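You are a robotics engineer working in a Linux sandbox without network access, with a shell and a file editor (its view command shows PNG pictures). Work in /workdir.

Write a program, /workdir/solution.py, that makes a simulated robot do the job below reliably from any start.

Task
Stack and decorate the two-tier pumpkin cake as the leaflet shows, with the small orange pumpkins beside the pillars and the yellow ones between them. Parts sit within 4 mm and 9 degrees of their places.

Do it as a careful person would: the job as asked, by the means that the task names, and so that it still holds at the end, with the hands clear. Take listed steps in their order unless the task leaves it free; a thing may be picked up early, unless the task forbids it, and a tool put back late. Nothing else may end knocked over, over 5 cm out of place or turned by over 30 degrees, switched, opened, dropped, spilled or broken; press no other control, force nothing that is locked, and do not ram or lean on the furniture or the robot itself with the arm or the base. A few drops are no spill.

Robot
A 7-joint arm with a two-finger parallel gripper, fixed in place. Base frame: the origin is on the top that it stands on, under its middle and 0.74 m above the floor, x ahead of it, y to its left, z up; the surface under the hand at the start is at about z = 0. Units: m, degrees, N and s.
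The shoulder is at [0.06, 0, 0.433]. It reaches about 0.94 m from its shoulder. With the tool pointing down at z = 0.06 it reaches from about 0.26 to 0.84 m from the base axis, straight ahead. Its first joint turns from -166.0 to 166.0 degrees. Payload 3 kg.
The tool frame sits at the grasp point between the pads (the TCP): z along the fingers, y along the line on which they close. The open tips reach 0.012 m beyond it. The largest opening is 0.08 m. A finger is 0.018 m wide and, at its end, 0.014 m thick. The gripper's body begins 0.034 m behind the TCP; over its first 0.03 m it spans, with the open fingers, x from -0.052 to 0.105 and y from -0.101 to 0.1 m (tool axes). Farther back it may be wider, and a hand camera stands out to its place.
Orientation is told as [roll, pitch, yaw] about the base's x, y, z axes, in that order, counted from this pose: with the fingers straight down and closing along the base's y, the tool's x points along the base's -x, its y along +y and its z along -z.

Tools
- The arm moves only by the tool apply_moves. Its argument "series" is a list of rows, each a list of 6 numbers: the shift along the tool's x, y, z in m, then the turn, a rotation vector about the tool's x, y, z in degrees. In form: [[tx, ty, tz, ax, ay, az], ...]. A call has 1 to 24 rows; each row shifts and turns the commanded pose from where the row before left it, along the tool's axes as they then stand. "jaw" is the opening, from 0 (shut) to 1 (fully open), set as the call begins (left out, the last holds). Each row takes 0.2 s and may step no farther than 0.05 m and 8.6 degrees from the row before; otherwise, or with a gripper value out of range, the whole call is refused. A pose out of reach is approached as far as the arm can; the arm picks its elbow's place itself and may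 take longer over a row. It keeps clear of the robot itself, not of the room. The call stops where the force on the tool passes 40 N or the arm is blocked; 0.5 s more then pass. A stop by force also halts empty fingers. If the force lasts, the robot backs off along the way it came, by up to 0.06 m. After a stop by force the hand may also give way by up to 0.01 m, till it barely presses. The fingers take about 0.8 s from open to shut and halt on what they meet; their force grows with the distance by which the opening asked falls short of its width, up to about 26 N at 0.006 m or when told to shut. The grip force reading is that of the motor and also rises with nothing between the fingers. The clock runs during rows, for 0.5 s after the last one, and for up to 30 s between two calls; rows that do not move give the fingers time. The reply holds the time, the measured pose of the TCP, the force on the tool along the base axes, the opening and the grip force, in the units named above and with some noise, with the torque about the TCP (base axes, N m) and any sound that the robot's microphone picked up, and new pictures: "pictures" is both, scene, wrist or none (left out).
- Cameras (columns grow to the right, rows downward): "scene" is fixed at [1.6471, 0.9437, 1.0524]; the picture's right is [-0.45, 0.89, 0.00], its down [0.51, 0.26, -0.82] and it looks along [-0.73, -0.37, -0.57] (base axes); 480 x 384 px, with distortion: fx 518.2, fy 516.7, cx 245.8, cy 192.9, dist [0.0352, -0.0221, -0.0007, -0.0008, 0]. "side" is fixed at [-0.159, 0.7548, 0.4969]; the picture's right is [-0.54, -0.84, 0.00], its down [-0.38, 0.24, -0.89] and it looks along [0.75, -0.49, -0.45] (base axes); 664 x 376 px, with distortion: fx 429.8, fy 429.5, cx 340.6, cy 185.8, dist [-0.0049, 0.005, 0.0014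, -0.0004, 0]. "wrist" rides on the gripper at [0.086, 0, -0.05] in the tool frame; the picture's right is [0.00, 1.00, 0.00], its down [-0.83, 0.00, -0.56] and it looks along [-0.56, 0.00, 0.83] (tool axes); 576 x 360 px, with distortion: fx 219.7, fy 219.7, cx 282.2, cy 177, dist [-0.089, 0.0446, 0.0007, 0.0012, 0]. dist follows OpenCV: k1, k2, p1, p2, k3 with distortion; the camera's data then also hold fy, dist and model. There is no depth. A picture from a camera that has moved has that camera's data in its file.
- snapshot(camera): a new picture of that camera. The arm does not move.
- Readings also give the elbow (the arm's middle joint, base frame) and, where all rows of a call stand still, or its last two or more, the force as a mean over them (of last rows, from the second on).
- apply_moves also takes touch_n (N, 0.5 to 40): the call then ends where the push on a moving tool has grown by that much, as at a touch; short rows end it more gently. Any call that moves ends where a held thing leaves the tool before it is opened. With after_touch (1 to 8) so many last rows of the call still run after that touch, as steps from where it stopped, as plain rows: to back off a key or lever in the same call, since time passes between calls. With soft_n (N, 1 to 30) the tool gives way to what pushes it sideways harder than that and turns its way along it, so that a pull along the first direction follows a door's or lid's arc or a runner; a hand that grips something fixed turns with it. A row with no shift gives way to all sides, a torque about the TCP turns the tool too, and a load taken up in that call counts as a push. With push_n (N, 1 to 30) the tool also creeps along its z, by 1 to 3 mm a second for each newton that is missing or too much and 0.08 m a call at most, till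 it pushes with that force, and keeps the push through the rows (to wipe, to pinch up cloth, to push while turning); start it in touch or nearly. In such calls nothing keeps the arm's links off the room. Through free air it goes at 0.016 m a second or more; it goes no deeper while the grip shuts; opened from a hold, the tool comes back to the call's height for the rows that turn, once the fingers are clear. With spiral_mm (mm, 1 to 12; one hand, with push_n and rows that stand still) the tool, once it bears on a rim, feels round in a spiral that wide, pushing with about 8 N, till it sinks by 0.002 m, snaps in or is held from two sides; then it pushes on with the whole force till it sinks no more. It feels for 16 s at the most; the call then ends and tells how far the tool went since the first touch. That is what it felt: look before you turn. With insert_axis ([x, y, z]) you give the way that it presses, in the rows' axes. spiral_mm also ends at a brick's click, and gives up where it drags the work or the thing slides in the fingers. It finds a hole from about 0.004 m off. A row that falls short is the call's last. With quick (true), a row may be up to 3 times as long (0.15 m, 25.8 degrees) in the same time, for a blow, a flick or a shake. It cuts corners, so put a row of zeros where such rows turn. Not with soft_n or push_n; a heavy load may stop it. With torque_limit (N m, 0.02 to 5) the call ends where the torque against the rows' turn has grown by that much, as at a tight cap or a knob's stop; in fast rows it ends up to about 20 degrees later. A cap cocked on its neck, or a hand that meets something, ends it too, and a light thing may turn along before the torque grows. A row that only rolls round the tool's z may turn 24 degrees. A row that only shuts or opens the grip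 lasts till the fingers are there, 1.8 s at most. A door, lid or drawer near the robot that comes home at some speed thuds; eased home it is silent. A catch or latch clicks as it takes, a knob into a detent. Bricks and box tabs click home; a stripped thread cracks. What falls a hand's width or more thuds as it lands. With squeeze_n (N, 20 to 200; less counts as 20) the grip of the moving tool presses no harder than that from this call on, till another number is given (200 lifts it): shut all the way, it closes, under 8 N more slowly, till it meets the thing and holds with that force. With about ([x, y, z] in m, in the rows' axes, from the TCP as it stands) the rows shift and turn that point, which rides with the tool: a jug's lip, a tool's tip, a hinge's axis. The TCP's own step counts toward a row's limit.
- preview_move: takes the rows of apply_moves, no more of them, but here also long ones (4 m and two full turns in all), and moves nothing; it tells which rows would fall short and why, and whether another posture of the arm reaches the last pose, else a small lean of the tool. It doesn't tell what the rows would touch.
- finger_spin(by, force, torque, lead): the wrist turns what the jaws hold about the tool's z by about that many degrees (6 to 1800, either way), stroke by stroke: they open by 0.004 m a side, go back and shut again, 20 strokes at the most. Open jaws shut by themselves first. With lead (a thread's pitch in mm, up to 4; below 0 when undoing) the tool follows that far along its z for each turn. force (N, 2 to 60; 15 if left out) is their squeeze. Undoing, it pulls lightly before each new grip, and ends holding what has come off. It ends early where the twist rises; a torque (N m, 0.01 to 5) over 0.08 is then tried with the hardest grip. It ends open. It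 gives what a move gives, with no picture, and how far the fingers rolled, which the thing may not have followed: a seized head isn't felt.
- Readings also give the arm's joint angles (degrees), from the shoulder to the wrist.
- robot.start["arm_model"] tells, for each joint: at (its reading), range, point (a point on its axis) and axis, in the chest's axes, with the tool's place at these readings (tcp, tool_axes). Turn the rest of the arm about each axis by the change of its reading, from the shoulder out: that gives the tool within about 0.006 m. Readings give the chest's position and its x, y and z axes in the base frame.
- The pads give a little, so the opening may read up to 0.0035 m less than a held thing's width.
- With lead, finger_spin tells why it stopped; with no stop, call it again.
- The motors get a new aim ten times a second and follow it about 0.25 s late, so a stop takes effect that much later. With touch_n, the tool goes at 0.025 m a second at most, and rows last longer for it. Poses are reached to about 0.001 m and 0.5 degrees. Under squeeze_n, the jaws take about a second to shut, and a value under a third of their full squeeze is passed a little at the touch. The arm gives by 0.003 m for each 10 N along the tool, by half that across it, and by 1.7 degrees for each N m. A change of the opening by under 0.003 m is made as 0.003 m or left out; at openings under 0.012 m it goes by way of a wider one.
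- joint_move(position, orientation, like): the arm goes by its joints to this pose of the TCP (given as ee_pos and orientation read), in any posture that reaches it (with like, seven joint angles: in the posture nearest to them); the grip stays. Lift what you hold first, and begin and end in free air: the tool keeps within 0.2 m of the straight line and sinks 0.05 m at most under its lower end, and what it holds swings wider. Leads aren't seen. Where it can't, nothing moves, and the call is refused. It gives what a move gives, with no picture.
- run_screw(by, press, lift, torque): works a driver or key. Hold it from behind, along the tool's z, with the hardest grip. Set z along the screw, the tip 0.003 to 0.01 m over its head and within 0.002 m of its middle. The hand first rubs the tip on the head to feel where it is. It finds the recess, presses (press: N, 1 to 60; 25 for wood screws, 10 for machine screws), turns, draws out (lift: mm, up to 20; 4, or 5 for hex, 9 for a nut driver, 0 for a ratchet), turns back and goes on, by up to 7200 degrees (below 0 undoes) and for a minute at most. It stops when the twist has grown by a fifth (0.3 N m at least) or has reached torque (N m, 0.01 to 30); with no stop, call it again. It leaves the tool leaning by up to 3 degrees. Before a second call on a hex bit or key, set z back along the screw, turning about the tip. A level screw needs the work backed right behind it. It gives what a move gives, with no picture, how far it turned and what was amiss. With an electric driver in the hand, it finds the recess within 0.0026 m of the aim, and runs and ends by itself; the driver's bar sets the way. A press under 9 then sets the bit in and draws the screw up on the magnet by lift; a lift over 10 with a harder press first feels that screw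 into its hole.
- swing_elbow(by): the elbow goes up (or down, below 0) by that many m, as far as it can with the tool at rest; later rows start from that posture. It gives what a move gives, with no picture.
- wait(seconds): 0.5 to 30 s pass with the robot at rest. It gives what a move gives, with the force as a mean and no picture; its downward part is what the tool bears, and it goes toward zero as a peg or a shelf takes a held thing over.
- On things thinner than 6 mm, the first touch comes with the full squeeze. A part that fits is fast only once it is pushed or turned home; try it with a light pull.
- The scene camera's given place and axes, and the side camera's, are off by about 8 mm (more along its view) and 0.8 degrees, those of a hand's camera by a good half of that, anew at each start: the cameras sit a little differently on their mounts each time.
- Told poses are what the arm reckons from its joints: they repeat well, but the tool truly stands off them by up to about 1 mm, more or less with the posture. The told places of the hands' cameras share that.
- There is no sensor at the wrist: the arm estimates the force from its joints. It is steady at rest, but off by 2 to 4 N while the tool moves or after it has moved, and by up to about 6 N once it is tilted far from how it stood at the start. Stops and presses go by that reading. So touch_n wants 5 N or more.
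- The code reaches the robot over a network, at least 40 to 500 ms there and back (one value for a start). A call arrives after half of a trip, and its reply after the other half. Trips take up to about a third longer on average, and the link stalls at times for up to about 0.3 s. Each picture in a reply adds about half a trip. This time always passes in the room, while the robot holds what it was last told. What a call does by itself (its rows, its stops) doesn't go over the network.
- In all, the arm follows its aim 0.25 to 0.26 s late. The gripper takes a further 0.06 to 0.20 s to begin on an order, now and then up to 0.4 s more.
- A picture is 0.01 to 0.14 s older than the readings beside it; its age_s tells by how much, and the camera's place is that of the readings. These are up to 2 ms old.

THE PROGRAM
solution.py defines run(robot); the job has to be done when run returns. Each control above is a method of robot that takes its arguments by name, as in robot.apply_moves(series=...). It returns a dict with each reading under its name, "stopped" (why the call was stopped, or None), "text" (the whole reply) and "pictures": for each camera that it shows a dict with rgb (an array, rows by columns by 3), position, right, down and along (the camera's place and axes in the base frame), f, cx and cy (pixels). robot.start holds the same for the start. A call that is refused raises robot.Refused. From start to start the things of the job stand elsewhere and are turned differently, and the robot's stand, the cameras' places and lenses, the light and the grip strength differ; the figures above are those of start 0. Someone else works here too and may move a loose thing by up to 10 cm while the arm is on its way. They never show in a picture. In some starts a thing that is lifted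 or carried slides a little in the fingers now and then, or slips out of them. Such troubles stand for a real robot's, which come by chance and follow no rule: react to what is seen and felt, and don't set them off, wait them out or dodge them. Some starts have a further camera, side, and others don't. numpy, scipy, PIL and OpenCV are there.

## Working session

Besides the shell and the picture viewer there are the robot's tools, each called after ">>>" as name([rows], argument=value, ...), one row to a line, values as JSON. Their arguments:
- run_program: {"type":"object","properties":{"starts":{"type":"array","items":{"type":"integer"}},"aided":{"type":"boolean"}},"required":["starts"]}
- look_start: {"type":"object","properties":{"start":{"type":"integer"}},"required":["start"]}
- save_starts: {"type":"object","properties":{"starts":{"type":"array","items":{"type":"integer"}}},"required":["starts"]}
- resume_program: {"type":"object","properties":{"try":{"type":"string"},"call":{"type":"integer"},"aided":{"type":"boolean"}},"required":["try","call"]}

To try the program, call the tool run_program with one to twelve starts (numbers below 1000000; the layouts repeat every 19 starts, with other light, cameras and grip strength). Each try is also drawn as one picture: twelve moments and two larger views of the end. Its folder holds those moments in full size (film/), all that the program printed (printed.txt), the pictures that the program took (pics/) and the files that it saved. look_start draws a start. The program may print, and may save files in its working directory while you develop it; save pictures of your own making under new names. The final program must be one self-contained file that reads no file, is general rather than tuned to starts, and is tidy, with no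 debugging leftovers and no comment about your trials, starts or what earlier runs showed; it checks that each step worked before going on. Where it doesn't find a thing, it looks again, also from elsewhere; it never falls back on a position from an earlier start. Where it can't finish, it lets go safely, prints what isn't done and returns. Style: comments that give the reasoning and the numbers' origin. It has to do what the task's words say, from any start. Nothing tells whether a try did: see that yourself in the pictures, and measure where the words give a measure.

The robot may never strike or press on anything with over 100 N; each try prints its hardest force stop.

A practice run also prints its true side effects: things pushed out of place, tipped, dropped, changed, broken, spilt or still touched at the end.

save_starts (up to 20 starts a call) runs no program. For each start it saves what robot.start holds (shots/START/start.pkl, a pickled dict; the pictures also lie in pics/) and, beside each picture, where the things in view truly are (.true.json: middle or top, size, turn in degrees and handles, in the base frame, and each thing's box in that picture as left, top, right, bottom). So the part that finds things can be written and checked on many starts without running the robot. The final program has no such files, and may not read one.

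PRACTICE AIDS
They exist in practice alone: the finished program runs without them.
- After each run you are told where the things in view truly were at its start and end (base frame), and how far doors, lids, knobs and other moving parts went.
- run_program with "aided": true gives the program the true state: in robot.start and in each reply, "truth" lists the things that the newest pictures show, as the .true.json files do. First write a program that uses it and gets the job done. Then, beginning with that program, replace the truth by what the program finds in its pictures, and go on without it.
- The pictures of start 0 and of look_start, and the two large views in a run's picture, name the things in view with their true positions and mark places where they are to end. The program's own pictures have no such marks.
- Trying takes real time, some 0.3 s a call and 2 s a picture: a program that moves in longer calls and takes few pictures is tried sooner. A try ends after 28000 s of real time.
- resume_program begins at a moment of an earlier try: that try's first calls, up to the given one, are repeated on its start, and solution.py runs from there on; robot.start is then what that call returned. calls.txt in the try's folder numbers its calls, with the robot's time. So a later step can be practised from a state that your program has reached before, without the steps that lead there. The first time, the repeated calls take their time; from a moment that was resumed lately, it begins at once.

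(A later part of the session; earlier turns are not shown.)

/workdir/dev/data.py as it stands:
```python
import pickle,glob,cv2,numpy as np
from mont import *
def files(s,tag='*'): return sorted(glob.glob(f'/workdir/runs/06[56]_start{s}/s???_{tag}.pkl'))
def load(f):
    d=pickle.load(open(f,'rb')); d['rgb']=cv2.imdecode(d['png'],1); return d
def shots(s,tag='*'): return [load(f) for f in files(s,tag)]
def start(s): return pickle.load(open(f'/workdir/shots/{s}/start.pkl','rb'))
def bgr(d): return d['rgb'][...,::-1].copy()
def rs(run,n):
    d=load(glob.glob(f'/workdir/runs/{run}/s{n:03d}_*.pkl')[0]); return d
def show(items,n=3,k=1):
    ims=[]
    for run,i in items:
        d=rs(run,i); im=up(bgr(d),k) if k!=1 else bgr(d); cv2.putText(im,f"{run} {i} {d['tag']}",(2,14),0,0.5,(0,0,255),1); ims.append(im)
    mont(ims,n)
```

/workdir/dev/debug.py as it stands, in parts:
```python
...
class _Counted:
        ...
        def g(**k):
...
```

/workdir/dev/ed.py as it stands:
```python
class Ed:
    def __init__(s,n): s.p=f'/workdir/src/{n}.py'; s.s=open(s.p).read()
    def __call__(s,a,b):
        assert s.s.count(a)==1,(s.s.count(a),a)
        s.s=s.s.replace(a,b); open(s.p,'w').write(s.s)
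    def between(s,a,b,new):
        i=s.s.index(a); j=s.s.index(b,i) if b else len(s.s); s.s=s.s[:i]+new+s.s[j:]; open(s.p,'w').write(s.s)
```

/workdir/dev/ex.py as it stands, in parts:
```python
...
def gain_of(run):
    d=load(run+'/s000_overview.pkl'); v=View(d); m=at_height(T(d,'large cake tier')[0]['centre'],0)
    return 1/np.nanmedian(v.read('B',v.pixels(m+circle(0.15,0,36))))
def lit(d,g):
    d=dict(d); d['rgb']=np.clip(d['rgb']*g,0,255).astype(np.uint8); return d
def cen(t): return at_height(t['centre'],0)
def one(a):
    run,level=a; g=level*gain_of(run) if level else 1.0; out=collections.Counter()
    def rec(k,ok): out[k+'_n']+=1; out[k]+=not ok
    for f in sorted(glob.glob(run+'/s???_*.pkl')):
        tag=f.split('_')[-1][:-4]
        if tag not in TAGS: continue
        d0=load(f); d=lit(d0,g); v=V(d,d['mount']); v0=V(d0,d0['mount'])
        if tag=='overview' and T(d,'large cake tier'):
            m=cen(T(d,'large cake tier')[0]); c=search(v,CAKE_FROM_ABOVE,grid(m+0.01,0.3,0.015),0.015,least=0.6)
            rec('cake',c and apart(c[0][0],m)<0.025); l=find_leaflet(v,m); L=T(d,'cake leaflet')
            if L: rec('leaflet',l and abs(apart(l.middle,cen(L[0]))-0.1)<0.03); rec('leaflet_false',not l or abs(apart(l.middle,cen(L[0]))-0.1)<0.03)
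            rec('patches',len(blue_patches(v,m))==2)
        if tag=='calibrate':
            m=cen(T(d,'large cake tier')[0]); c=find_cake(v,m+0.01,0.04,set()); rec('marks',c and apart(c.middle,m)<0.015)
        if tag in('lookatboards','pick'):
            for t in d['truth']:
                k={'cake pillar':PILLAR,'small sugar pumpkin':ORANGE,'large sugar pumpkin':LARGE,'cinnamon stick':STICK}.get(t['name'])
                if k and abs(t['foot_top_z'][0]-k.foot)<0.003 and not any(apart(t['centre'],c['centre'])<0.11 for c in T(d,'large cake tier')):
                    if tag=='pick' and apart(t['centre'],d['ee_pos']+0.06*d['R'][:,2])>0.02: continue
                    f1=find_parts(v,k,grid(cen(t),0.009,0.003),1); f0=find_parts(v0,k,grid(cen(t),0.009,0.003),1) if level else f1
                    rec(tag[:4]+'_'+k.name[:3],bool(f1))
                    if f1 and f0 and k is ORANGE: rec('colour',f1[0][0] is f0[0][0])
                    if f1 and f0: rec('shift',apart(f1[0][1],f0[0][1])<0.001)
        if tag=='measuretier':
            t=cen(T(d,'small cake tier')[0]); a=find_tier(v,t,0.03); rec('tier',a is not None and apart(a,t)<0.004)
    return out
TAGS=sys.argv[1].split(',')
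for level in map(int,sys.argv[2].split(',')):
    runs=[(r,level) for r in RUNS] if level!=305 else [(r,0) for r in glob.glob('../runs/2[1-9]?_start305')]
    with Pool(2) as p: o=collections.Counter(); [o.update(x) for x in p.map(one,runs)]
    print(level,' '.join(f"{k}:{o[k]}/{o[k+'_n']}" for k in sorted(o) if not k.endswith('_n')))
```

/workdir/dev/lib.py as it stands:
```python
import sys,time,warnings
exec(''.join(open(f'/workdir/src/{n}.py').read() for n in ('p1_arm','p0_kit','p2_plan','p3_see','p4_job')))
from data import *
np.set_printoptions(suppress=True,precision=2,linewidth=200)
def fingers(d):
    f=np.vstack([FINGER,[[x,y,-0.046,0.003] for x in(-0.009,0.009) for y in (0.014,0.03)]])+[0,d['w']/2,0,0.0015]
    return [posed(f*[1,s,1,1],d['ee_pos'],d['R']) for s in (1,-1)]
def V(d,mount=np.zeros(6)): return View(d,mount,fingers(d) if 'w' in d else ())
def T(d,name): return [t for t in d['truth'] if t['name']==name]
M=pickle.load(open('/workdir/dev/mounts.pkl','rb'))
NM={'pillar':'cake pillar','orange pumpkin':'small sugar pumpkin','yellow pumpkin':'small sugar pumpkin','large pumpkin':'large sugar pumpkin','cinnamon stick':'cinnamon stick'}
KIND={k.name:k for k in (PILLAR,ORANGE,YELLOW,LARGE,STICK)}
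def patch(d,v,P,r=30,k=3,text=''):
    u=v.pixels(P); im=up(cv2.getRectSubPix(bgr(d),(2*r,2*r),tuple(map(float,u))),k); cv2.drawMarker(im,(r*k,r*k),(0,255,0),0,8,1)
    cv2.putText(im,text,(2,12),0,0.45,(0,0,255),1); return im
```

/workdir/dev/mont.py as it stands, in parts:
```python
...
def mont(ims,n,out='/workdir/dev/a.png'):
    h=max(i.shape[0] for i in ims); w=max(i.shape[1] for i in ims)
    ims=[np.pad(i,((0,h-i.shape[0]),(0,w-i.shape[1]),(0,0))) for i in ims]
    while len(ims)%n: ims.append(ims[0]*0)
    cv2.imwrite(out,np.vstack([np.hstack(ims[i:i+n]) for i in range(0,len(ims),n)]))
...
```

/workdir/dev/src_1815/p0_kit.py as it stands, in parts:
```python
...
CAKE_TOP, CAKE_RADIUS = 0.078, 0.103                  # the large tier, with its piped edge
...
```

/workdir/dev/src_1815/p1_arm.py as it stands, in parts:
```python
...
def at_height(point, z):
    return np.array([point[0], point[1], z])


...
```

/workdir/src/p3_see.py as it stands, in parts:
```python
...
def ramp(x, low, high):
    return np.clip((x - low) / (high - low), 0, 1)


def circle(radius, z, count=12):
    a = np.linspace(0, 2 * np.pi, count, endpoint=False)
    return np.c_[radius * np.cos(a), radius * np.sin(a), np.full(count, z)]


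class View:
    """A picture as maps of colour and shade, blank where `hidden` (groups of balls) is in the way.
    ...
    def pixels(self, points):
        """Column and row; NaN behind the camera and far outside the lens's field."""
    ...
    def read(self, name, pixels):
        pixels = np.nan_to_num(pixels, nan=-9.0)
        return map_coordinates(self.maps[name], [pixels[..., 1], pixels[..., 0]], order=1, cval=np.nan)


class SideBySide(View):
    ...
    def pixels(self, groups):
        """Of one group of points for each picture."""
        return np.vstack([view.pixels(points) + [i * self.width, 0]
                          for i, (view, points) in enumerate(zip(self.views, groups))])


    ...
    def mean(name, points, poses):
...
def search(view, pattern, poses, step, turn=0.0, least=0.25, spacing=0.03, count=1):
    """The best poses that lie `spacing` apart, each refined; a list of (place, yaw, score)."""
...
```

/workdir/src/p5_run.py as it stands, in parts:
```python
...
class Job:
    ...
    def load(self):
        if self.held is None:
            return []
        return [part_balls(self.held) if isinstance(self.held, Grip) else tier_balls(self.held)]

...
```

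>>> run_program(starts=[305,280,281,282,283,284,285,286,287,288], aided=true)

```text
start 305: the program ran to its end; ended at 716 s after 508 calls; force stops 0; side effects: none; picture: runs/217_start305/film.png
truly, at the start (base frame, m): cake pillar middle [0.724, -0.263, 0.07], turned 140.0 degrees; cake pillar middle [0.773, -0.305, 0.07], turned 140.0 degrees; cake pillar middle [0.823, -0.348, 0.07], turned 140.0 degrees; small sugar pumpkin middle [0.424, 0.072, 0.036], turned 138.0 degrees; small sugar pumpkin middle [0.376, 0.116, 0.036], turned 138.0 degrees; small sugar pumpkin middle [0.332, 0.068, 0.036], turned 138.0 degrees; small sugar pumpkin middle [0.38, 0.024, 0.036], turned 138.0 degrees; small sugar pumpkin middle [0.328, 0.16, 0.036], turned 138.0 degrees; small sugar pumpkin middle [0.284, 0.112, 0.036], turned 138.0 degrees; small cake tier middle [0.676, -0.42, 0.073], turned 140.0 degrees; large sugar pumpkin middle [0.297, -0.029, 0.041], turned 138.0 degrees; cinnamon stick middle [0.235, 0.028, 0.032], turned 138.0 degrees; large cake tier middle [0.474, -0.184, 0.039], turned 135.0 degrees; decoration board middle [0.302, 0.035, 0.017], turned 138.0 degrees
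truly, at the end (base frame, m): cake pillar middle [0.462, -0.14, 0.07], turned -159.0 degrees; cake pillar middle [0.442, -0.215, 0.07], turned -167.0 degrees; cake pillar middle [0.517, -0.196, 0.07], turned -144.0 degrees; small sugar pumpkin middle [0.453, -0.106, 0.08], turned 173.0 degrees; small sugar pumpkin middle [0.396, -0.163, 0.08], turned 95.0 degrees; small sugar pumpkin middle [0.552, -0.205, 0.08], turned 172.0 degrees; small sugar pumpkin middle [0.495, -0.261, 0.08], turned 123.0 degrees; small sugar pumpkin middle [0.417, -0.241, 0.08], turned -93.0 degrees; small sugar pumpkin middle [0.531, -0.126, 0.08], turned 122.0 degrees; small cake tier middle [0.474, -0.183, 0.148], turned -105.0 degrees; large sugar pumpkin middle [0.473, -0.184, 0.188], turned 123.0 degrees; cinnamon stick middle [0.474, -0.184, 0.221], turned 165.0 degrees; large cake tier middle [0.474, -0.184, 0.039], turned 135.0 degrees; cake leaflet middle [0.275, -0.379, 0.133], turned 134.0 degrees; decoration board middle [0.302, 0.035, 0.017], turned 138.0 degrees; tier board middle [0.699, -0.393, 0.026], turned 140.0 degrees

start 280: the program ran to its end; ended at 871 s after 524 calls; force stops 0; side effects: none; picture: runs/217_start280/film.png
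truly, at the start (base frame, m): cake pillar middle [0.699, 0.346, 0.07], turned -156.0 degrees; cake pillar middle [0.758, 0.373, 0.07], turned -156.0 degrees; cake pillar middle [0.817, 0.4, 0.07], turned -156.0 degrees; small sugar pumpkin middle [0.231, 0.382, 0.036], turned -179.0 degrees; small sugar pumpkin middle [0.166, 0.38, 0.036], turned -179.0 degrees; small sugar pumpkin middle [0.167, 0.315, 0.036], turned -179.0 degrees; small sugar pumpkin middle [0.232, 0.317, 0.036], turned -179.0 degrees; small sugar pumpkin middle [0.101, 0.379, 0.036], turned -179.0 degrees; small sugar pumpkin middle [0.102, 0.314, 0.036], turned -179.0 degrees; small cake tier middle [0.82, 0.237, 0.073], turned -156.0 degrees; large sugar pumpkin middle [0.208, 0.221, 0.041], turned -179.0 degrees; cinnamon stick middle [0.123, 0.22, 0.032], turned -179.0 degrees; cake leaflet middle [0.456, -0.033, 0.133], turned 177.0 degrees; large cake tier middle [0.465, 0.255, 0.039], turned 180.0 degrees
truly, at the end (base frame, m): cake pillar middle [0.504, 0.277, 0.07], turned -46.0 degrees; cake pillar middle [0.426, 0.278, 0.07], turned -91.0 degrees; cake pillar middle [0.464, 0.21, 0.07], turned -113.0 degrees; small sugar pumpkin middle [0.535, 0.295, 0.08], turned 141.0 degrees; small sugar pumpkin middle [0.465, 0.336, 0.08], turned -176.0 degrees; small sugar pumpkin middle [0.465, 0.174, 0.08], turned -14.0 degrees; small sugar pumpkin middle [0.395, 0.215, 0.08], turned 151.0 degrees; small sugar pumpkin middle [0.395, 0.295, 0.08], turned -149.0 degrees; small sugar pumpkin middle [0.535, 0.215, 0.08], turned 46.0 degrees; small cake tier middle [0.464, 0.256, 0.148], turned -60.0 degrees; large sugar pumpkin middle [0.464, 0.256, 0.188], turned -165.0 degrees; cinnamon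 stick middle [0.465, 0.257, 0.221], turned -167.0 degrees; large cake tier middle [0.465, 0.255, 0.039], turned 180.0 degrees; cake leaflet middle [0.456, -0.033, 0.133], turned 177.0 degrees; decoration board middle [0.168, 0.271, 0.017], turned -179.0 degrees; tier board middle [0.806, 0.269, 0.026], turned -155.0 degrees

start 281: the program ran to its end; ended at 746 s after 503 calls; force stops 0; side effects: none; picture: runs/217_start281/film.png
truly, at the start (base frame, m): cake pillar middle [0.698, 0.315, 0.07], turned -166.0 degrees; cake pillar middle [0.762, 0.331, 0.07], turned -166.0 degrees; cake pillar middle [0.825, 0.347, 0.07], turned -166.0 degrees; small sugar pumpkin middle [0.254, 0.372, 0.036], turned -178.0 degrees; small sugar pumpkin middle [0.189, 0.37, 0.036], turned -178.0 degrees; small sugar pumpkin middle [0.191, 0.305, 0.036], turned -178.0 degrees; small sugar pumpkin middle [0.256, 0.307, 0.036], turned -178.0 degrees; small sugar pumpkin middle [0.124, 0.368, 0.036], turned -178.0 degrees; small sugar pumpkin middle [0.126, 0.303, 0.036], turned -178.0 degrees; small cake tier middle [0.798, 0.186, 0.073], turned -166.0 degrees; large sugar pumpkin middle [0.234, 0.212, 0.041], turned -178.0 degrees; cinnamon stick middle [0.149, 0.209, 0.032], turned -178.0 degrees; large cake tier middle [0.465, 0.205, 0.039], turned -180.0 degrees; cake leaflet middle [0.435, -0.077, 0.133], turned 178.0 degrees
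truly, at the end (base frame, m): cake pillar middle [0.504, 0.227, 0.07], turned -52.0 degrees; cake pillar middle [0.427, 0.227, 0.07], turned -106.0 degrees; cake pillar middle [0.465, 0.16, 0.07], turned -91.0 degrees; small sugar pumpkin middle [0.535, 0.245, 0.08], turned 142.0 degrees; small sugar pumpkin middle [0.465, 0.286, 0.08], turned -173.0 degrees; small sugar pumpkin middle [0.465, 0.124, 0.08], turned -13.0 degrees; small sugar pumpkin middle [0.395, 0.164, 0.08], turned 136.0 degrees; small sugar pumpkin middle [0.395, 0.245, 0.08], turned -148.0 degrees; small sugar pumpkin middle [0.535, 0.165, 0.08], turned 47.0 degrees; small cake tier middle [0.464, 0.205, 0.148], turned -60.0 degrees; large sugar pumpkin middle [0.464, 0.205, 0.188], turned 107.0 degrees; cinnamon stick middle [0.464, 0.205, 0.221], turned 133.0 degrees; large cake tier middle [0.465, 0.205, 0.039], turned -180.0 degrees; cake leaflet middle [0.435, -0.077, 0.133], turned 178.0 degrees; decoration board middle [0.193, 0.26, 0.017], turned -178.0 degrees; tier board middle [0.79, 0.22, 0.026], turned -166.0 degrees

start 282: the program ran to its end; ended at 909 s after 501 calls; force stops 0; side effects: none; picture: runs/217_start282/film.png
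truly, at the start (base frame, m): cake pillar middle [0.676, 0.384, 0.07], turned -175.0 degrees; cake pillar middle [0.741, 0.389, 0.07], turned -175.0 degrees; cake pillar middle [0.806, 0.394, 0.07], turned -175.0 degrees; small sugar pumpkin middle [0.264, 0.368, 0.036], turned -177.0 degrees; small sugar pumpkin middle [0.199, 0.364, 0.036], turned -177.0 degrees; small sugar pumpkin middle [0.203, 0.299, 0.036], turned -177.0 degrees; small sugar pumpkin middle [0.268, 0.303, 0.036], turned -177.0 degrees; small sugar pumpkin middle [0.135, 0.361, 0.036], turned -177.0 degrees; small sugar pumpkin middle [0.138, 0.296, 0.036], turned -177.0 degrees; small cake tier middle [0.753, 0.24, 0.073], turned -175.0 degrees; large sugar pumpkin middle [0.247, 0.207, 0.041], turned -177.0 degrees; cinnamon stick middle [0.162, 0.202, 0.032], turned -177.0 degrees; cake leaflet middle [0.437, -0.025, 0.133], turned 178.0 degrees; large cake tier middle [0.465, 0.255, 0.039], turned 180.0 degrees
truly, at the end (base frame, m): cake pillar middle [0.426, 0.278, 0.07], turned -45.0 degrees; cake pillar middle [0.465, 0.211, 0.07], turned -117.0 degrees; cake pillar middle [0.504, 0.278, 0.07], turned -94.0 degrees; small sugar pumpkin middle [0.395, 0.295, 0.08], turned -147.0 degrees; small sugar pumpkin middle [0.395, 0.215, 0.08], turned 153.0 degrees; small sugar pumpkin middle [0.536, 0.295, 0.08], turned 157.0 degrees; small sugar pumpkin middle [0.536, 0.215, 0.08], turned 153.0 degrees; small sugar pumpkin middle [0.465, 0.174, 0.08], turned 42.0 degrees; small sugar pumpkin middle [0.465, 0.336, 0.08], turned -147.0 degrees; small cake tier middle [0.464, 0.256, 0.148], turned -60.0 degrees; large sugar pumpkin middle [0.465, 0.256, 0.188], turned 118.0 degrees;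 cinnamon stick middle [0.465, 0.256, 0.221], turned 134.0 degrees; large cake tier middle [0.465, 0.255, 0.039], turned -180.0 degrees; cake leaflet middle [0.437, -0.025, 0.133], turned 178.0 degrees; tier board middle [0.75, 0.274, 0.026], turned -175.0 degrees; decoration board middle [0.205, 0.255, 0.017], turned -177.0 degrees

start 283: the program ran to its end; ended at 727 s after 492 calls; force stops 0; side effects: none; picture: runs/217_start283/film.png
truly, at the start (base frame, m): cake pillar middle [0.708, 0.326, 0.07], turned -165.0 degrees; cake pillar middle [0.771, 0.343, 0.07], turned -165.0 degrees; cake pillar middle [0.833, 0.36, 0.07], turned -165.0 degrees; small sugar pumpkin middle [0.266, 0.336, 0.036], turned 179.0 degrees; small sugar pumpkin middle [0.201, 0.338, 0.036], turned 179.0 degrees; small sugar pumpkin middle [0.2, 0.273, 0.036], turned 179.0 degrees; small sugar pumpkin middle [0.265, 0.271, 0.036], turned 179.0 degrees; small sugar pumpkin middle [0.136, 0.339, 0.036], turned 179.0 degrees; small sugar pumpkin middle [0.135, 0.274, 0.036], turned 179.0 degrees; small cake tier middle [0.81, 0.198, 0.073], turned -165.0 degrees; large sugar pumpkin middle [0.238, 0.177, 0.041], turned 179.0 degrees; cinnamon stick middle [0.153, 0.179, 0.032], turned 179.0 degrees; large cake tier middle [0.465, 0.205, 0.039], turned -180.0 degrees; cake leaflet middle [0.417, -0.075, 0.133], turned -175.0 degrees; tier board middle [0.801, 0.232, 0.026], turned -165.0 degrees
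truly, at the end (base frame, m): cake pillar middle [0.504, 0.228, 0.07], turned -51.0 degrees; cake pillar middle [0.426, 0.228, 0.07], turned -92.0 degrees; cake pillar middle [0.465, 0.16, 0.07], turned -116.0 degrees; small sugar pumpkin middle [0.535, 0.246, 0.08], turned 154.0 degrees; small sugar pumpkin middle [0.465, 0.286, 0.08], turned -166.0 degrees; small sugar pumpkin middle [0.465, 0.124, 0.08], turned 44.0 degrees; small sugar pumpkin middle [0.395, 0.165, 0.08], turned 104.0 degrees; small sugar pumpkin middle [0.395, 0.246, 0.08], turned 149.0 degrees; small sugar pumpkin middle [0.535, 0.164, 0.08], turned 158.0 degrees; small cake tier middle [0.464, 0.206, 0.148], turned -60.0 degrees; large sugar pumpkin middle [0.464, 0.206, 0.188], turned 149.0 degrees; cinnamon stick middle [0.464, 0.206, 0.221], turned 138.0 degrees; large cake tier middle [0.465, 0.205, 0.039], turned 180.0 degrees; cake leaflet middle [0.417, -0.075, 0.133], turned -175.0 degrees; decoration board middle [0.199, 0.228, 0.017], turned 179.0 degrees; tier board middle [0.802, 0.233, 0.026], turned -165.0 degrees

start 284: the program ran to its end; ended at 898 s after 499 calls; force stops 0; side effects: none; picture: runs/217_start284/film.png
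truly, at the start (base frame, m): cake pillar middle [0.692, 0.386, 0.07], turned -179.0 degrees; cake pillar middle [0.757, 0.387, 0.07], turned -179.0 degrees; cake pillar middle [0.822, 0.388, 0.07], turned -179.0 degrees; small sugar pumpkin middle [0.262, 0.393, 0.036], turned 175.0 degrees; small sugar pumpkin middle [0.197, 0.399, 0.036], turned 175.0 degrees; small sugar pumpkin middle [0.191, 0.334, 0.036], turned 175.0 degrees; small sugar pumpkin middle [0.256, 0.328, 0.036], turned 175.0 degrees; small sugar pumpkin middle [0.132, 0.405, 0.036], turned 175.0 degrees; small sugar pumpkin middle [0.126, 0.34, 0.036], turned 175.0 degrees; small cake tier middle [0.759, 0.237, 0.073], turned -179.0 degrees; large sugar pumpkin middle [0.222, 0.236, 0.041], turned 175.0 degrees; cinnamon stick middle [0.137, 0.244, 0.032], turned 175.0 degrees; large cake tier middle [0.465, 0.255, 0.039], turned -180.0 degrees; decoration board middle [0.187, 0.289, 0.017], turned 175.0 degrees; cake leaflet middle [0.488, -0.028, 0.133], turned 179.0 degrees
truly, at the end (base frame, m): cake pillar middle [0.504, 0.277, 0.07], turned -99.0 degrees; cake pillar middle [0.426, 0.278, 0.07], turned -114.0 degrees; cake pillar middle [0.465, 0.21, 0.07], turned -133.0 degrees; small sugar pumpkin middle [0.535, 0.295, 0.08], turned 106.0 degrees; small sugar pumpkin middle [0.465, 0.336, 0.08], turned -175.0 degrees; small sugar pumpkin middle [0.465, 0.174, 0.08], turned -5.0 degrees; small sugar pumpkin middle [0.395, 0.214, 0.08], turned 145.0 degrees; small sugar pumpkin middle [0.395, 0.296, 0.08], turned -110.0 degrees; small sugar pumpkin middle [0.535, 0.214, 0.08], turned 160.0 degrees; small cake tier middle [0.464, 0.256, 0.148], turned -60.0 degrees; large sugar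 pumpkin middle [0.464, 0.256, 0.188], turned 95.0 degrees; cinnamon stick middle [0.464, 0.256, 0.221], turned 125.0 degrees; large cake tier middle [0.465, 0.255, 0.039], turned -180.0 degrees; cake leaflet middle [0.488, -0.028, 0.133], turned 179.0 degrees; tier board middle [0.76, 0.273, 0.026], turned -179.0 degrees; decoration board middle [0.187, 0.289, 0.017], turned 175.0 degrees

start 285: the program ran to its end; ended at 711 s after 501 calls; force stops 0; side effects: none; picture: runs/217_start285/film.png
truly, at the start (base frame, m): cake pillar middle [0.684, 0.355, 0.07], turned -177.0 degrees; cake pillar middle [0.749, 0.358, 0.07], turned -177.0 degrees; cake pillar middle [0.814, 0.362, 0.07], turned -177.0 degrees; small sugar pumpkin middle [0.262, 0.37, 0.036], turned -178.0 degrees; small sugar pumpkin middle [0.198, 0.368, 0.036], turned -178.0 degrees; small sugar pumpkin middle [0.2, 0.303, 0.036], turned -178.0 degrees; small sugar pumpkin middle [0.265, 0.305, 0.036], turned -178.0 degrees; small sugar pumpkin middle [0.133, 0.365, 0.036], turned -178.0 degrees; small sugar pumpkin middle [0.135, 0.3, 0.036], turned -178.0 degrees; small cake tier middle [0.757, 0.209, 0.073], turned -177.0 degrees; large sugar pumpkin middle [0.244, 0.21, 0.041], turned -178.0 degrees; cinnamon stick middle [0.159, 0.206, 0.032], turned -178.0 degrees; cake leaflet middle [0.465, -0.025, 0.133], turned 180.0 degrees
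truly, at the end (base frame, m): cake pillar middle [0.465, 0.211, 0.07], turned -102.0 degrees; cake pillar middle [0.504, 0.278, 0.07], turned -131.0 degrees; cake pillar middle [0.426, 0.278, 0.07], turned -72.0 degrees; small sugar pumpkin middle [0.465, 0.173, 0.08], turned 32.0 degrees; small sugar pumpkin middle [0.535, 0.214, 0.08], turned 91.0 degrees; small sugar pumpkin middle [0.395, 0.296, 0.08], turned 167.0 degrees; small sugar pumpkin middle [0.465, 0.336, 0.08], turned -148.0 degrees; small sugar pumpkin middle [0.535, 0.296, 0.08], turned 142.0 degrees; small sugar pumpkin middle [0.395, 0.214, 0.08], turned 77.0 degrees; small cake tier middle [0.464, 0.255, 0.148], turned -60.0 degrees; large sugar pumpkin middle [0.464, 0.256, 0.188], turned 118.0 degrees; cinnamon stick middle [0.464, 0.257, 0.221], turned 143.0 degrees; large cake tier middle [0.465, 0.255, 0.039], turned -180.0 degrees; cake leaflet middle [0.465, -0.025, 0.133], turned 180.0 degrees; tier board middle [0.755, 0.243, 0.026], turned -177.0 degrees; decoration board middle [0.202, 0.258, 0.017], turned -178.0 degrees

start 286: the program ran to its end; ended at 719 s after 502 calls; force stops 0; side effects: none; picture: runs/217_start286/film.png
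truly, at the start (base frame, m): cake pillar middle [0.724, -0.263, 0.07], turned 140.0 degrees; cake pillar middle [0.773, -0.305, 0.07], turned 140.0 degrees; cake pillar middle [0.823, -0.348, 0.07], turned 140.0 degrees; small sugar pumpkin middle [0.424, 0.072, 0.036], turned 138.0 degrees; small sugar pumpkin middle [0.376, 0.116, 0.036], turned 138.0 degrees; small sugar pumpkin middle [0.332, 0.068, 0.036], turned 138.0 degrees; small sugar pumpkin middle [0.38, 0.024, 0.036], turned 138.0 degrees; small sugar pumpkin middle [0.328, 0.16, 0.036], turned 138.0 degrees; small sugar pumpkin middle [0.284, 0.112, 0.036], turned 138.0 degrees; small cake tier middle [0.676, -0.42, 0.073], turned 140.0 degrees; large sugar pumpkin middle [0.297, -0.029, 0.041], turned 138.0 degrees; cinnamon stick middle [0.235, 0.028, 0.032], turned 138.0 degrees; decoration board middle [0.302, 0.035, 0.017], turned 138.0 degrees; large cake tier middle [0.474, -0.184, 0.039], turned 135.0 degrees
truly, at the end (base frame, m): cake pillar middle [0.462, -0.141, 0.07], turned -95.0 degrees; cake pillar middle [0.442, -0.216, 0.07], turned -169.0 degrees; cake pillar middle [0.517, -0.196, 0.07], turned -150.0 degrees; small sugar pumpkin middle [0.453, -0.105, 0.08], turned 173.0 degrees; small sugar pumpkin middle [0.396, -0.163, 0.08], turned 94.0 degrees; small sugar pumpkin middle [0.551, -0.205, 0.08], turned 173.0 degrees; small sugar pumpkin middle [0.495, -0.262, 0.08], turned 122.0 degrees; small sugar pumpkin middle [0.417, -0.241, 0.08], turned -93.0 degrees; small sugar pumpkin middle [0.531, -0.126, 0.08], turned 123.0 degrees; small cake tier middle [0.473, -0.183, 0.148], turned -105.0 degrees; large sugar pumpkin middle [0.473, -0.183, 0.188], turned 123.0 degrees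; cinnamon stick middle [0.473, -0.183, 0.221], turned 169.0 degrees; large cake tier middle [0.474, -0.184, 0.039], turned 135.0 degrees; cake leaflet middle [0.275, -0.379, 0.133], turned 134.0 degrees; decoration board middle [0.302, 0.035, 0.017], turned 138.0 degrees; tier board middle [0.698, -0.393, 0.026], turned 140.0 degrees

start 287: the program ran to its end; ended at 693 s after 508 calls; force stops 0; side effects: none; picture: runs/217_start287/film.png
truly, at the start (base frame, m): cake pillar middle [0.682, 0.393, 0.07], turned 175.0 degrees; cake pillar middle [0.747, 0.386, 0.07], turned 175.0 degrees; cake pillar middle [0.812, 0.38, 0.07], turned 175.0 degrees; small sugar pumpkin middle [0.234, 0.394, 0.036], turned -177.0 degrees; small sugar pumpkin middle [0.169, 0.39, 0.036], turned -177.0 degrees; small sugar pumpkin middle [0.173, 0.325, 0.036], turned -177.0 degrees; small sugar pumpkin middle [0.238, 0.329, 0.036], turned -177.0 degrees; small sugar pumpkin middle [0.104, 0.386, 0.036], turned -177.0 degrees; small sugar pumpkin middle [0.108, 0.322, 0.036], turned -177.0 degrees; small cake tier middle [0.733, 0.237, 0.073], turned 175.0 degrees; large sugar pumpkin middle [0.218, 0.233, 0.041], turned -177.0 degrees; cinnamon stick middle [0.134, 0.228, 0.032], turned -177.0 degrees; decoration board middle [0.176, 0.28, 0.017], turned -177.0 degrees
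truly, at the end (base frame, m): cake pillar middle [0.504, 0.278, 0.07], turned -105.0 degrees; cake pillar middle [0.426, 0.278, 0.07], turned -119.0 degrees; cake pillar middle [0.466, 0.21, 0.07], turned -121.0 degrees; small sugar pumpkin middle [0.534, 0.296, 0.08], turned 144.0 degrees; small sugar pumpkin middle [0.465, 0.336, 0.08], turned -171.0 degrees; small sugar pumpkin middle [0.465, 0.174, 0.08], turned -12.0 degrees; small sugar pumpkin middle [0.395, 0.215, 0.08], turned 139.0 degrees; small sugar pumpkin middle [0.395, 0.295, 0.08], turned -146.0 degrees; small sugar pumpkin middle [0.535, 0.215, 0.08], turned 153.0 degrees; small cake tier middle [0.464, 0.255, 0.148], turned -60.0 degrees; large sugar pumpkin middle [0.464, 0.255, 0.188], turned 104.0 degrees; cinnamon stick middle [0.464, 0.256, 0.221], turned -176.0 degrees; large cake tier middle [0.465, 0.255, 0.039], turned -180.0 degrees; cake leaflet middle [0.403, -0.033, 0.133], turned 173.0 degrees; tier board middle [0.737, 0.273, 0.026], turned 175.0 degrees; decoration board middle [0.176, 0.28, 0.017], turned -177.0 degrees

start 288: the program ran to its end; ended at 757 s after 494 calls; force stops 0; side effects: none; picture: runs/217_start288/film.png
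truly, at the start (base frame, m): cake pillar middle [0.659, 0.374, 0.07], turned -175.0 degrees; cake pillar middle [0.724, 0.38, 0.07], turned -175.0 degrees; cake pillar middle [0.789, 0.385, 0.07], turned -175.0 degrees; small sugar pumpkin middle [0.244, 0.382, 0.036], turned -170.0 degrees; small sugar pumpkin middle [0.18, 0.371, 0.036], turned -170.0 degrees; small sugar pumpkin middle [0.191, 0.307, 0.036], turned -170.0 degrees; small sugar pumpkin middle [0.255, 0.318, 0.036], turned -170.0 degrees; small sugar pumpkin middle [0.116, 0.36, 0.036], turned -170.0 degrees; small sugar pumpkin middle [0.127, 0.296, 0.036], turned -170.0 degrees; small cake tier middle [0.736, 0.23, 0.073], turned -175.0 degrees; large sugar pumpkin middle [0.247, 0.22, 0.041], turned -170.0 degrees; cinnamon stick middle [0.164, 0.206, 0.032], turned -170.0 degrees; large cake tier middle [0.465, 0.255, 0.039], turned -180.0 degrees; cake leaflet middle [0.487, -0.025, 0.133], turned -176.0 degrees; tier board middle [0.733, 0.265, 0.026], turned -175.0 degrees; decoration board middle [0.199, 0.263, 0.017], turned -170.0 degrees
truly, at the end (base frame, m): cake pillar middle [0.426, 0.278, 0.07], turned -46.0 degrees; cake pillar middle [0.464, 0.21, 0.07], turned -129.0 degrees; cake pillar middle [0.504, 0.278, 0.07], turned -117.0 degrees; small sugar pumpkin middle [0.395, 0.295, 0.08], turned -155.0 degrees; small sugar pumpkin middle [0.395, 0.214, 0.08], turned 146.0 degrees; small sugar pumpkin middle [0.535, 0.296, 0.08], turned 155.0 degrees; small sugar pumpkin middle [0.535, 0.214, 0.08], turned 130.0 degrees; small sugar pumpkin middle [0.465, 0.173, 0.08], turned 24.0 degrees; small sugar pumpkin middle [0.465, 0.335, 0.08], turned -139.0 degrees; small cake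 tier middle [0.464, 0.256, 0.148], turned -60.0 degrees; large sugar pumpkin middle [0.464, 0.256, 0.188], turned 125.0 degrees; cinnamon stick middle [0.463, 0.256, 0.221], turned 144.0 degrees; large cake tier middle [0.465, 0.255, 0.039], turned 180.0 degrees; cake leaflet middle [0.487, -0.025, 0.133], turned -176.0 degrees; tier board middle [0.734, 0.265, 0.026], turned -175.0 degrees; decoration board middle [0.199, 0.263, 0.017], turned -170.0 degrees
```

```bash
cd /workdir/dev; grep -h "TROUBLE\|TIGHT\|MISS\|CHANGE" ../runs/217_*/log.txt | cut -c1-150; grep -H CHANGE ../runs/1[5-9]*/log.txt ../runs/2*/log.txt | python -c "
import sys,re,numpy as np
for l in sys.stdin:
    v=[np.array(eval(x)) for x in re.findall(r'\[.*?\]',l)]
    if np.linalg.norm(v[0]-v[1])>0.008: print(l[8:150].strip())"
python - <<'E'
s=open('ex.py').read()
s=s.replace('''def lit(d,g):
    d=dict(d); d['rgb']=np.clip(d['rgb']*g,0,255).astype(np.uint8); return d''','''def lit(d,g):
    d=dict(d); x=d['rgb'].astype(np.float32)
    if isinstance(g,tuple):
        x=cv2.GaussianBlur(x,(0,0),g[0]) if g[0] else x; x=x+np.random.default_rng(1).normal(0,g[1],x.shape); g=1
    d['rgb']=np.clip(x*g,0,255).astype(np.uint8); return d
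def cast_of(run,target):
    d=load(run+'/s000_overview.pkl'); v=View(d); P=v.pixels(at_height(T(d,'large cake tier')[0]['centre'],0)+circle(0.15,0,36))
    r,b=(np.nanmedian(v.read(k,P)) for k in 'RB'); k=((1+target)/(1-target)*b/r)**0.5
    return np.array([k,1,1/k])''')
s=s.replace("g=level*gain_of(run) if level else 1.0; out=","g=level if isinstance(level,tuple) else cast_of(run,level) if 0<level<1 else level*gain_of(run) if level else 1.0; out=")
s=s.replace("for level in map(int,sys.argv[2].split(',')):","for level in eval(sys.argv[2]+','):")
s=s.replace("""' '.join(f"{k}:{o[k]}/{o[k+'_n']}" for k in sorted(o) if not k.endswith('_n')))""","""' '.join(f"{k}:{o[k]}/{o[k+'_n']}" for k in sorted(o) if not k.endswith('_n') and o[k]))""")
open('ex.py','w').write(s)
E
time python ex.py overview,calibrate,lookatboards,pick,measuretier "0.18,0.22,0.41,0.46,(1.0,0),(0,8),40" 2>&1 | grep -v Warn | tail -8
```

```text
  204 c111 enters MISS
  849 c509 enters MISS
  702 c390    CHANGE tier board [0.758, 0.272, 0.026] -179.0 -> [0.76, 0.273, 0.026] -179.0
  119 c76 enters MISS
0.18 cake:22/22 colour:7/269 leaflet:11/11 look_cin:29/53 look_lar:25/52 look_ora:169/312 look_pil:122/156 marks:22/84 pick_pil:44/63 shift:2/415
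0.22 cake:22/22 colour:1/275 leaflet:11/11 leaflet_false:7/11 look_cin:28/53 look_lar:25/52 look_ora:163/312 look_pil:96/156 marks:9/84 pick_pil:15/63 shift:2/477
0.41 cake:3/22 colour:2/279 look_cin:28/53 look_lar:25/52 look_ora:155/312 look_pil:76/156 marks:29/84 pick_pil:1/63 shift:3/515 tier:41/47
0.46 cake:8/22 colour:84/279 leaflet:8/11 leaflet_false:2/11 look_cin:28/53 look_lar:25/52 look_ora:155/312 look_pil:116/156 marks:40/84 patches:1/22 pick_pil:36/63 shift:4/440 tier:47/47
(1.0, 0) leaflet:2/11 leaflet_false:2/11 look_cin:28/53 look_lar:25/52 look_ora:160/312 look_pil:76/156 shift:2/515
(0, 8) look_cin:28/53 look_lar:25/52 look_ora:159/312 look_pil:76/156 shift:2/516
40 leaflet:3/11 leaflet_false:3/11 look_cin:28/53 look_lar:25/52 look_ora:159/312 look_pil:76/156
real	2m2.997s
user	3m36.029s
sys	0m5.391s
```

```bash
cd /workdir/dev; cat > t7.py <<'E'
exec(open('lib.py').read())
import re
seen={}
for f in sorted(glob.glob('../runs/*_start*/s000_overview.pkl')): seen[int(re.search(r'start(\d+)',f).group(1))]=f
rows=[];ims=[]
for s,f in seen.items():
    d=load(f); c=T(d,'large cake tier') if d.get('truth') else None
    if not c or s==305: continue
    v=View(d); m=at_height(c[0]['centre'],0); x=d['rgb'].astype(float)+2
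    def col(px):
        c=np.array([v.read(k,px) for k in 'RGB']); c=c[:,np.isfinite(c[0])&(c[0]<250)]
        return np.median(np.log(c[[0,1]]/c[2]),axis=1) if c.shape[1]>5 else [np.nan]*2
    def msk(k): return np.median(np.log(x[k][:,[0,1]]/x[k][:,2:]),axis=0)
    r,g,b=np.moveaxis(x,2,0)
    wood=col(v.pixels(m+circle(0.15,0,72))); icing=col(v.pixels(m+circle(0.065,CAKE_TOP,36)))
    board=msk(b>1.3*r); warm=msk((r>1.4*b)&(r<2.8*b)&(r<250)&(r>np.percentile(r,50)))
    fing=col(np.array([[100+i*4+j*5,325-i*3+j*5] for i in range(10) for j in (-1,0,1)]+[[465-i*4-j*5,325-i*3+j*5] for i in range(10) for j in (-1,0,1)],float))
    pads=col(np.array([[174+i,262+j] for i in (-4,0,4) for j in (-6,0,6)]+[[382+i,262+j] for i in (-4,0,4) for j in (-6,0,6)],float))
    allp=msk(r<250)
    rows.append([wood,icing,board,warm,fing,pads,allp,[s,s]])
A=np.array(rows,float); pickle.dump(A,open('cast.pkl','wb'))
for ch in (0,1):
  for i,n in enumerate(['wood','icing','board','warm','fingers','pads','all']):
    print(n,'%.3f +- %.3f'%(np.nanmean(A[:,i,ch]),np.nanstd(A[:,i,ch])),'resid wood %.3f icing %.3f'%(np.nanstd(A[:,0,ch]-A[:,i,ch]),np.nanstd(A[:,1,ch]-A[:,i,ch])))
o=np.argsort(A[:,0,0]); print(A[o[[0,1,2,-3,-2,-1]],:,0].round(2))
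mont([bgr(load(seen[int(A[i,7,0])])) for i in o[[0,1,2,-3,-2,-1]]],3)
E
python t7.py 2>&1 | grep -v Warn
```

```text
wood 0.636 +- 0.062 resid wood 0.000 icing 0.049
icing 0.242 +- 0.062 resid wood 0.049 icing 0.000
board -0.638 +- 0.059 resid wood 0.022 icing 0.062
warm 0.672 +- 0.055 resid wood 0.012 icing 0.050
fingers 0.220 +- 0.070 resid wood 0.049 icing 0.074
pads 0.297 +- 0.076 resid wood 0.056 icing 0.089
all 0.500 +- 0.072 resid wood 0.050 icing 0.071
wood 0.386 +- 0.033 resid wood 0.000 icing 0.027
icing 0.187 +- 0.036 resid wood 0.027 icing 0.000
board -0.310 +- 0.029 resid wood 0.015 icing 0.035
warm 0.417 +- 0.029 resid wood 0.009 icing 0.027
fingers 0.150 +- 0.038 resid wood 0.028 icing 0.043
pads 0.183 +- 0.044 resid wood 0.033 icing 0.051
all 0.282 +- 0.038 resid wood 0.027 icing 0.037
[[  0.49   0.13  -0.76   0.55   0.13   0.17   0.41 211.  ]
 [  0.52    nan  -0.74   0.56   0.1    0.18   0.41 236.  ]
 [  0.52   0.15  -0.74   0.56   0.12   0.2    0.38 235.  ]
 [  0.74    nan  -0.52   0.75   0.32   0.42   0.61 250.  ]
 [  0.8     nan  -0.47   0.83   0.39   0.49   0.72 268.  ]
 [  0.91    nan  -0.42   0.89   0.53   0.38   0.6   22.  ]]
```

View /workdir/dev/a.png

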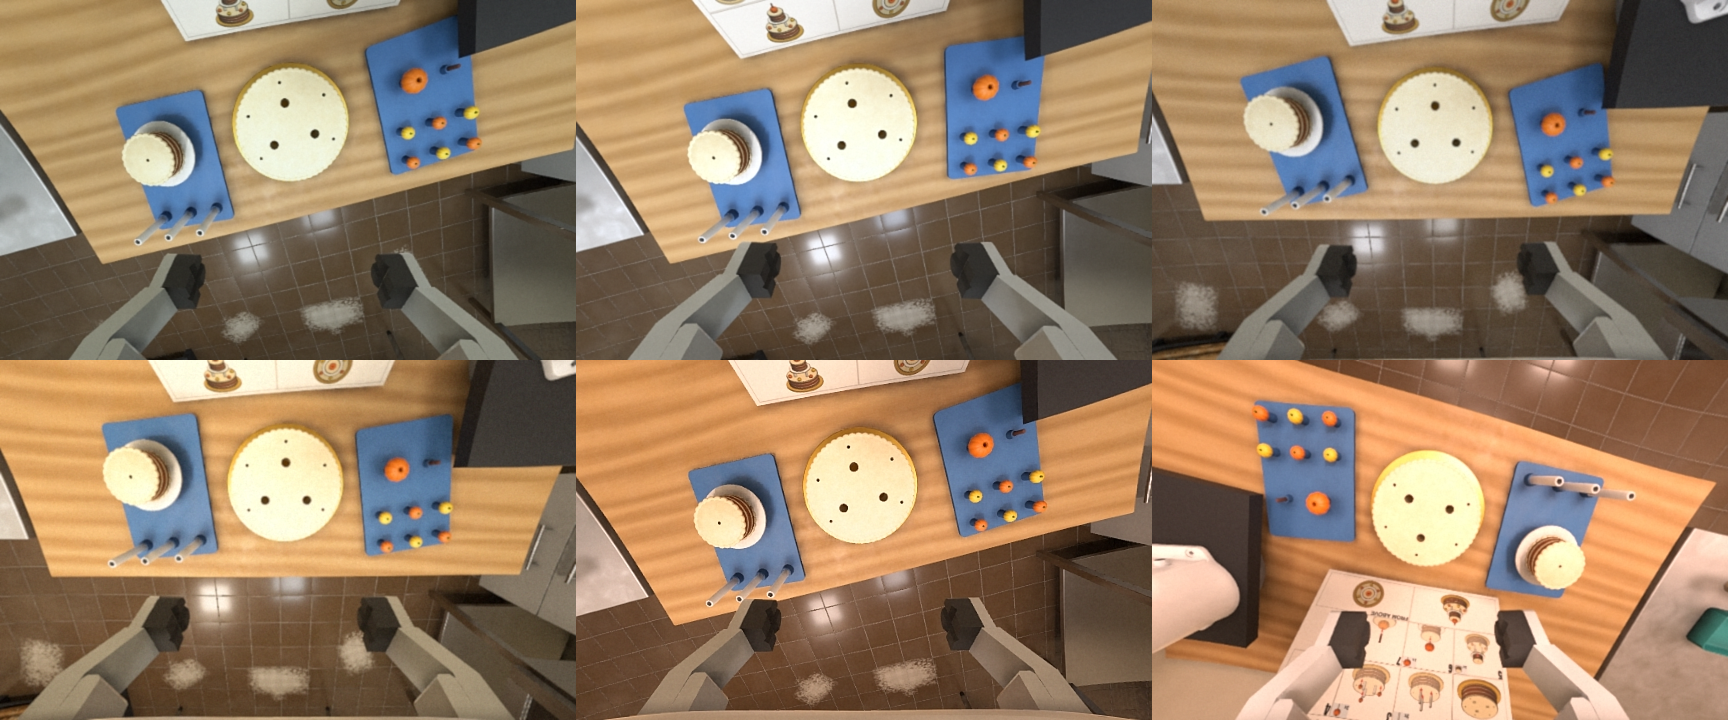

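```bash
cd /workdir/dev; cat > t8.py <<'E'
exec(open('lib.py').read())
import collections
def bc(d):
    x=d['rgb'].astype(float)+2; r,g,b=np.moveaxis(x,2,0); k=(b>1.3*r)&(b<250)
    return np.median(np.log(x[k][:,:2]/x[k][:,2:]),axis=0) if k.mean()>0.01 else None
D=collections.defaultdict(list)
for run in sorted(glob.glob('../runs/217_start*')):
    fs=sorted(glob.glob(run+'/s???_*.pkl')); c0=bc(load(fs[0])); cs=[]
    for f in fs:
        c=bc(load(f))
        if c is not None and c0 is not None: D[f.split('_')[-1][:-4]].append(c-c0); cs.append(c)
    print(run[8:],c0,np.median(cs,axis=0))
for k,v in D.items(): print(k,len(v),np.mean(v,0),np.std(v,0))
for s in (22,211,236,268,250,305,6,10):
    try: p=start(s)['pictures']; print(s,[bc(p[k]) for k in ('wrist','scene')])
    except Exception: pass
print(np.std([c for c in (bc(start(s)['pictures']['scene']) for s in range(1000,1050)) if c is not None],axis=0),np.mean([c for c in (bc(start(s)['pictures']['scene']) for s in range(1000,1050)) if c is not None],axis=0))
W=np.array([c for c in (bc(start(s)['pictures']['wrist']) for s in range(1000,1050)) if c is not None]); print(len(W),W.mean(0),W.std(0),W.min(0),W.max(0))
E
python t8.py 2>&1 | grep -v Warn; grep -n "def picture" -A12 ../src/p1_arm.py; grep -n "View(" ../src/*.py | cut -c1-170; sed -n 1,30p ../src/p1_arm.py
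```

```text
217_start280 [-0.73 -0.37] [-0.73 -0.37]
217_start281 [-0.56 -0.29] [-0.57 -0.3 ]
217_start282 [-0.59 -0.3 ] [-0.6 -0.3]
217_start283 [-0.7  -0.36] [-0.74 -0.37]
217_start284 [-0.7  -0.33] [-0.72 -0.34]
217_start285 [-0.55 -0.26] [-0.57 -0.26]
217_start286 [-0.63 -0.29] [-0.66 -0.31]
217_start287 [-0.62 -0.33] [-0.61 -0.32]
217_start288 [-0.55 -0.27] [-0.57 -0.28]
217_start305 [-0.53 -0.25] [-0.58 -0.27]
overview 10 [0. 0.] [0. 0.]
calibrate 40 [-0.02 -0.01] [0.03 0.01]
lookatboards 22 [0.01 0.01] [0.05 0.02]
pick 110 [-0.01 -0.01] [0.04 0.01]
sightheldpart 112 [-0.03 -0.01] [0.03 0.01]
setin 110 [-0.03 -0.01] [0.04 0.02]
locatecake 10 [-0.  0.] [0.03 0.01]
measuretier 22 [0.06 0.02] [0.03 0.01]
scooptier 10 [-0.    0.01] [0.03 0.01]
sightheldtier 49 [-0.02 -0.  ] [0.03 0.01]
seattier 9 [-0.04 -0.02] [0.05 0.02]
305 [array([-0.51, -0.24]), array([-0.64, -0.29])]
6 [array([-0.62, -0.31]), array([-0.71, -0.33])]
10 [array([-0.71, -0.33]), array([-0.75, -0.34])]
[0.06 0.03] [-0.68 -0.32]
50 [-0.62 -0.3 ] [0.07 0.03] [-0.78 -0.36] [-0.39 -0.22]
210:    def picture(self):
211-        """A still row first: a picture is up to 0.14 s older than the pose that comes with it."""
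212-        self.stay(pictures='wrist')
213-        return self.reply['pictures']['wrist']
214-
../src/p5_run.py:75:        return View(picture, self.mount, [posed(balls, self.arm.p, self.arm.R) for balls in carried] + list(hidden))
../src/p5_run.py:94:        view = View(self.robot.start['pictures']['scene'])
../src/p5_run.py:341:        view, (kind, tip, axis, *_) = View(picture, self.mount), self.origin.note
../src/p5_run.py:513:        view = View(picture, self.mount, [posed(balls, arm.p, arm.R) for balls in finger_balls(arm.width)])
"""Stacks and decorates the two-tier pumpkin cake, in the leaflet's order.

Lengths are in m, angles in degrees, forces in N; places are in the base frame, table at z = 0.
Sizes of the kit and of the hand are fixed; every place is found anew in the pictures.
"""
import contextlib
import functools
import itertools
from collections import namedtuple

import cv2
import numpy as np
from scipy.ndimage import gaussian_filter1d, map_coordinates
from scipy.optimize import least_squares
from scipy.spatial.transform import Rotation

UP = np.array([0.0, 0.0, 1.0])
FINGERS_DOWN = np.diag([-1.0, 1.0, -1.0])   # the tool's axes at orientation [0, 0, 0]
FULL_OPENING = 0.08


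class Trouble(Exception):
    """A step did not work; the caller looks again and retries, or gives up."""


# ---------------------------------------------------------------------------------- geometry

def heading(azimuth):
    return np.array([np.cos(np.radians(azimuth)), np.sin(np.radians(azimuth)), 0.0])
```

```bash
cd /workdir/dev; cat > e1.py <<'E'
from ed import Ed
e=Ed('p3_see')
e.between("        # Overexposed, wood turns pale and orange","        neutral = ramp(","""        true_red, true_green = restored(rgb)
        grey, warmth = rgb.mean(axis=2), (true_red - blue) / (true_red + blue)
        washed_out = (red > CUT_OFF) & (green > 170)            # orange would pass for yellow there
""")
e("""            'red': np.where(clipped & (green > 170), np.nan, ramp(green / red, 0.72, 0.60)),    # orange 0.5, yellow 0.8
""","""            'red': np.where(washed_out, np.nan, ramp(true_green / true_red, 0.72, 0.60)),   # orange 0.5, yellow 0.8
""")
e('''class View:
''','''CUT_OFF = 250                           # a value this high may truly be higher
BOARD_TINT = np.array([0.53, 0.73])     # the boards' red and green, as shares of their blue


def restored(rgb):
    """Red and green without a strong colour cast, and red also where the picture is overexposed.

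    The blue boards serve as a colour card, good to 5 % as they shine a little, and as a light meter:
    the wood's red is 1.7 times their green. Beyond 370, white would seem as warm as wood.
    """
    red, green, blue = np.moveaxis(rgb, 2, 0)
    boards, gains, ceiling = (blue > 1.3 * red) & (blue > 1.1 * green), np.ones(2), 0
    card = rgb[boards & (blue < CUT_OFF)]
    if len(card) > 0.01 * boards.size:
        cast = np.median(card[:, :2] / card[:, 2:], axis=0) / BOARD_TINT
        gains = cast.clip([0.95, 0.975], [1.05, 1.025]) / cast
    if boards.mean() > 0.02:
        ceiling = min(1.7 * np.median(green[boards]) * gains[1], 370)
    return np.maximum(red * gains[0], np.maximum(blue, ceiling) * (red > CUT_OFF)), green * gains[1]


class View:
''')
E
python e1.py; time python ex.py overview,calibrate,lookatboards,pick,measuretier "0,0.18,0.22,0.41,0.48,40,150,185,305" 2>&1 | grep -v Warn | tail -9
```

```text
0 leaflet:2/11 leaflet_false:2/11 look_cin:28/53 look_lar:25/52 look_ora:159/312 look_pil:76/156
0.18 leaflet:2/11 leaflet_false:2/11 look_cin:28/53 look_lar:25/52 look_ora:160/312 look_pil:76/156
0.22 leaflet:2/11 leaflet_false:2/11 look_cin:28/53 look_lar:25/52 look_ora:160/312 look_pil:76/156
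0.41 colour:1/279 leaflet:2/11 leaflet_false:2/11 look_cin:28/53 look_lar:25/52 look_ora:159/312 look_pil:76/156 shift:2/516
0.48 colour:1/279 leaflet:2/11 leaflet_false:1/11 look_cin:28/53 look_lar:25/52 look_ora:156/312 look_pil:84/156 marks:1/84 patches:2/22 pick_pil:7/63 shift:6/501 tier:5/47
40 leaflet:3/11 leaflet_false:3/11 look_cin:28/53 look_lar:25/52 look_ora:159/312 look_pil:76/156
150 leaflet:2/11 leaflet_false:2/11 look_cin:28/53 look_lar:25/52 look_ora:160/312 look_pil:79/156 pick_pil:1/63 shift:6/511
185 leaflet:3/11 leaflet_false:3/11 look_cin:28/53 look_lar:25/52 look_ora:161/312 look_pil:89/156 marks:1/84 pick_pil:6/63 shift:12/495
305 cake:2/28 look_cin:10/20 look_lar:8/20 look_ora:56/120 look_pil:40/60
real	3m7.146s
user	5m20.805s
sys	0m6.854s
```

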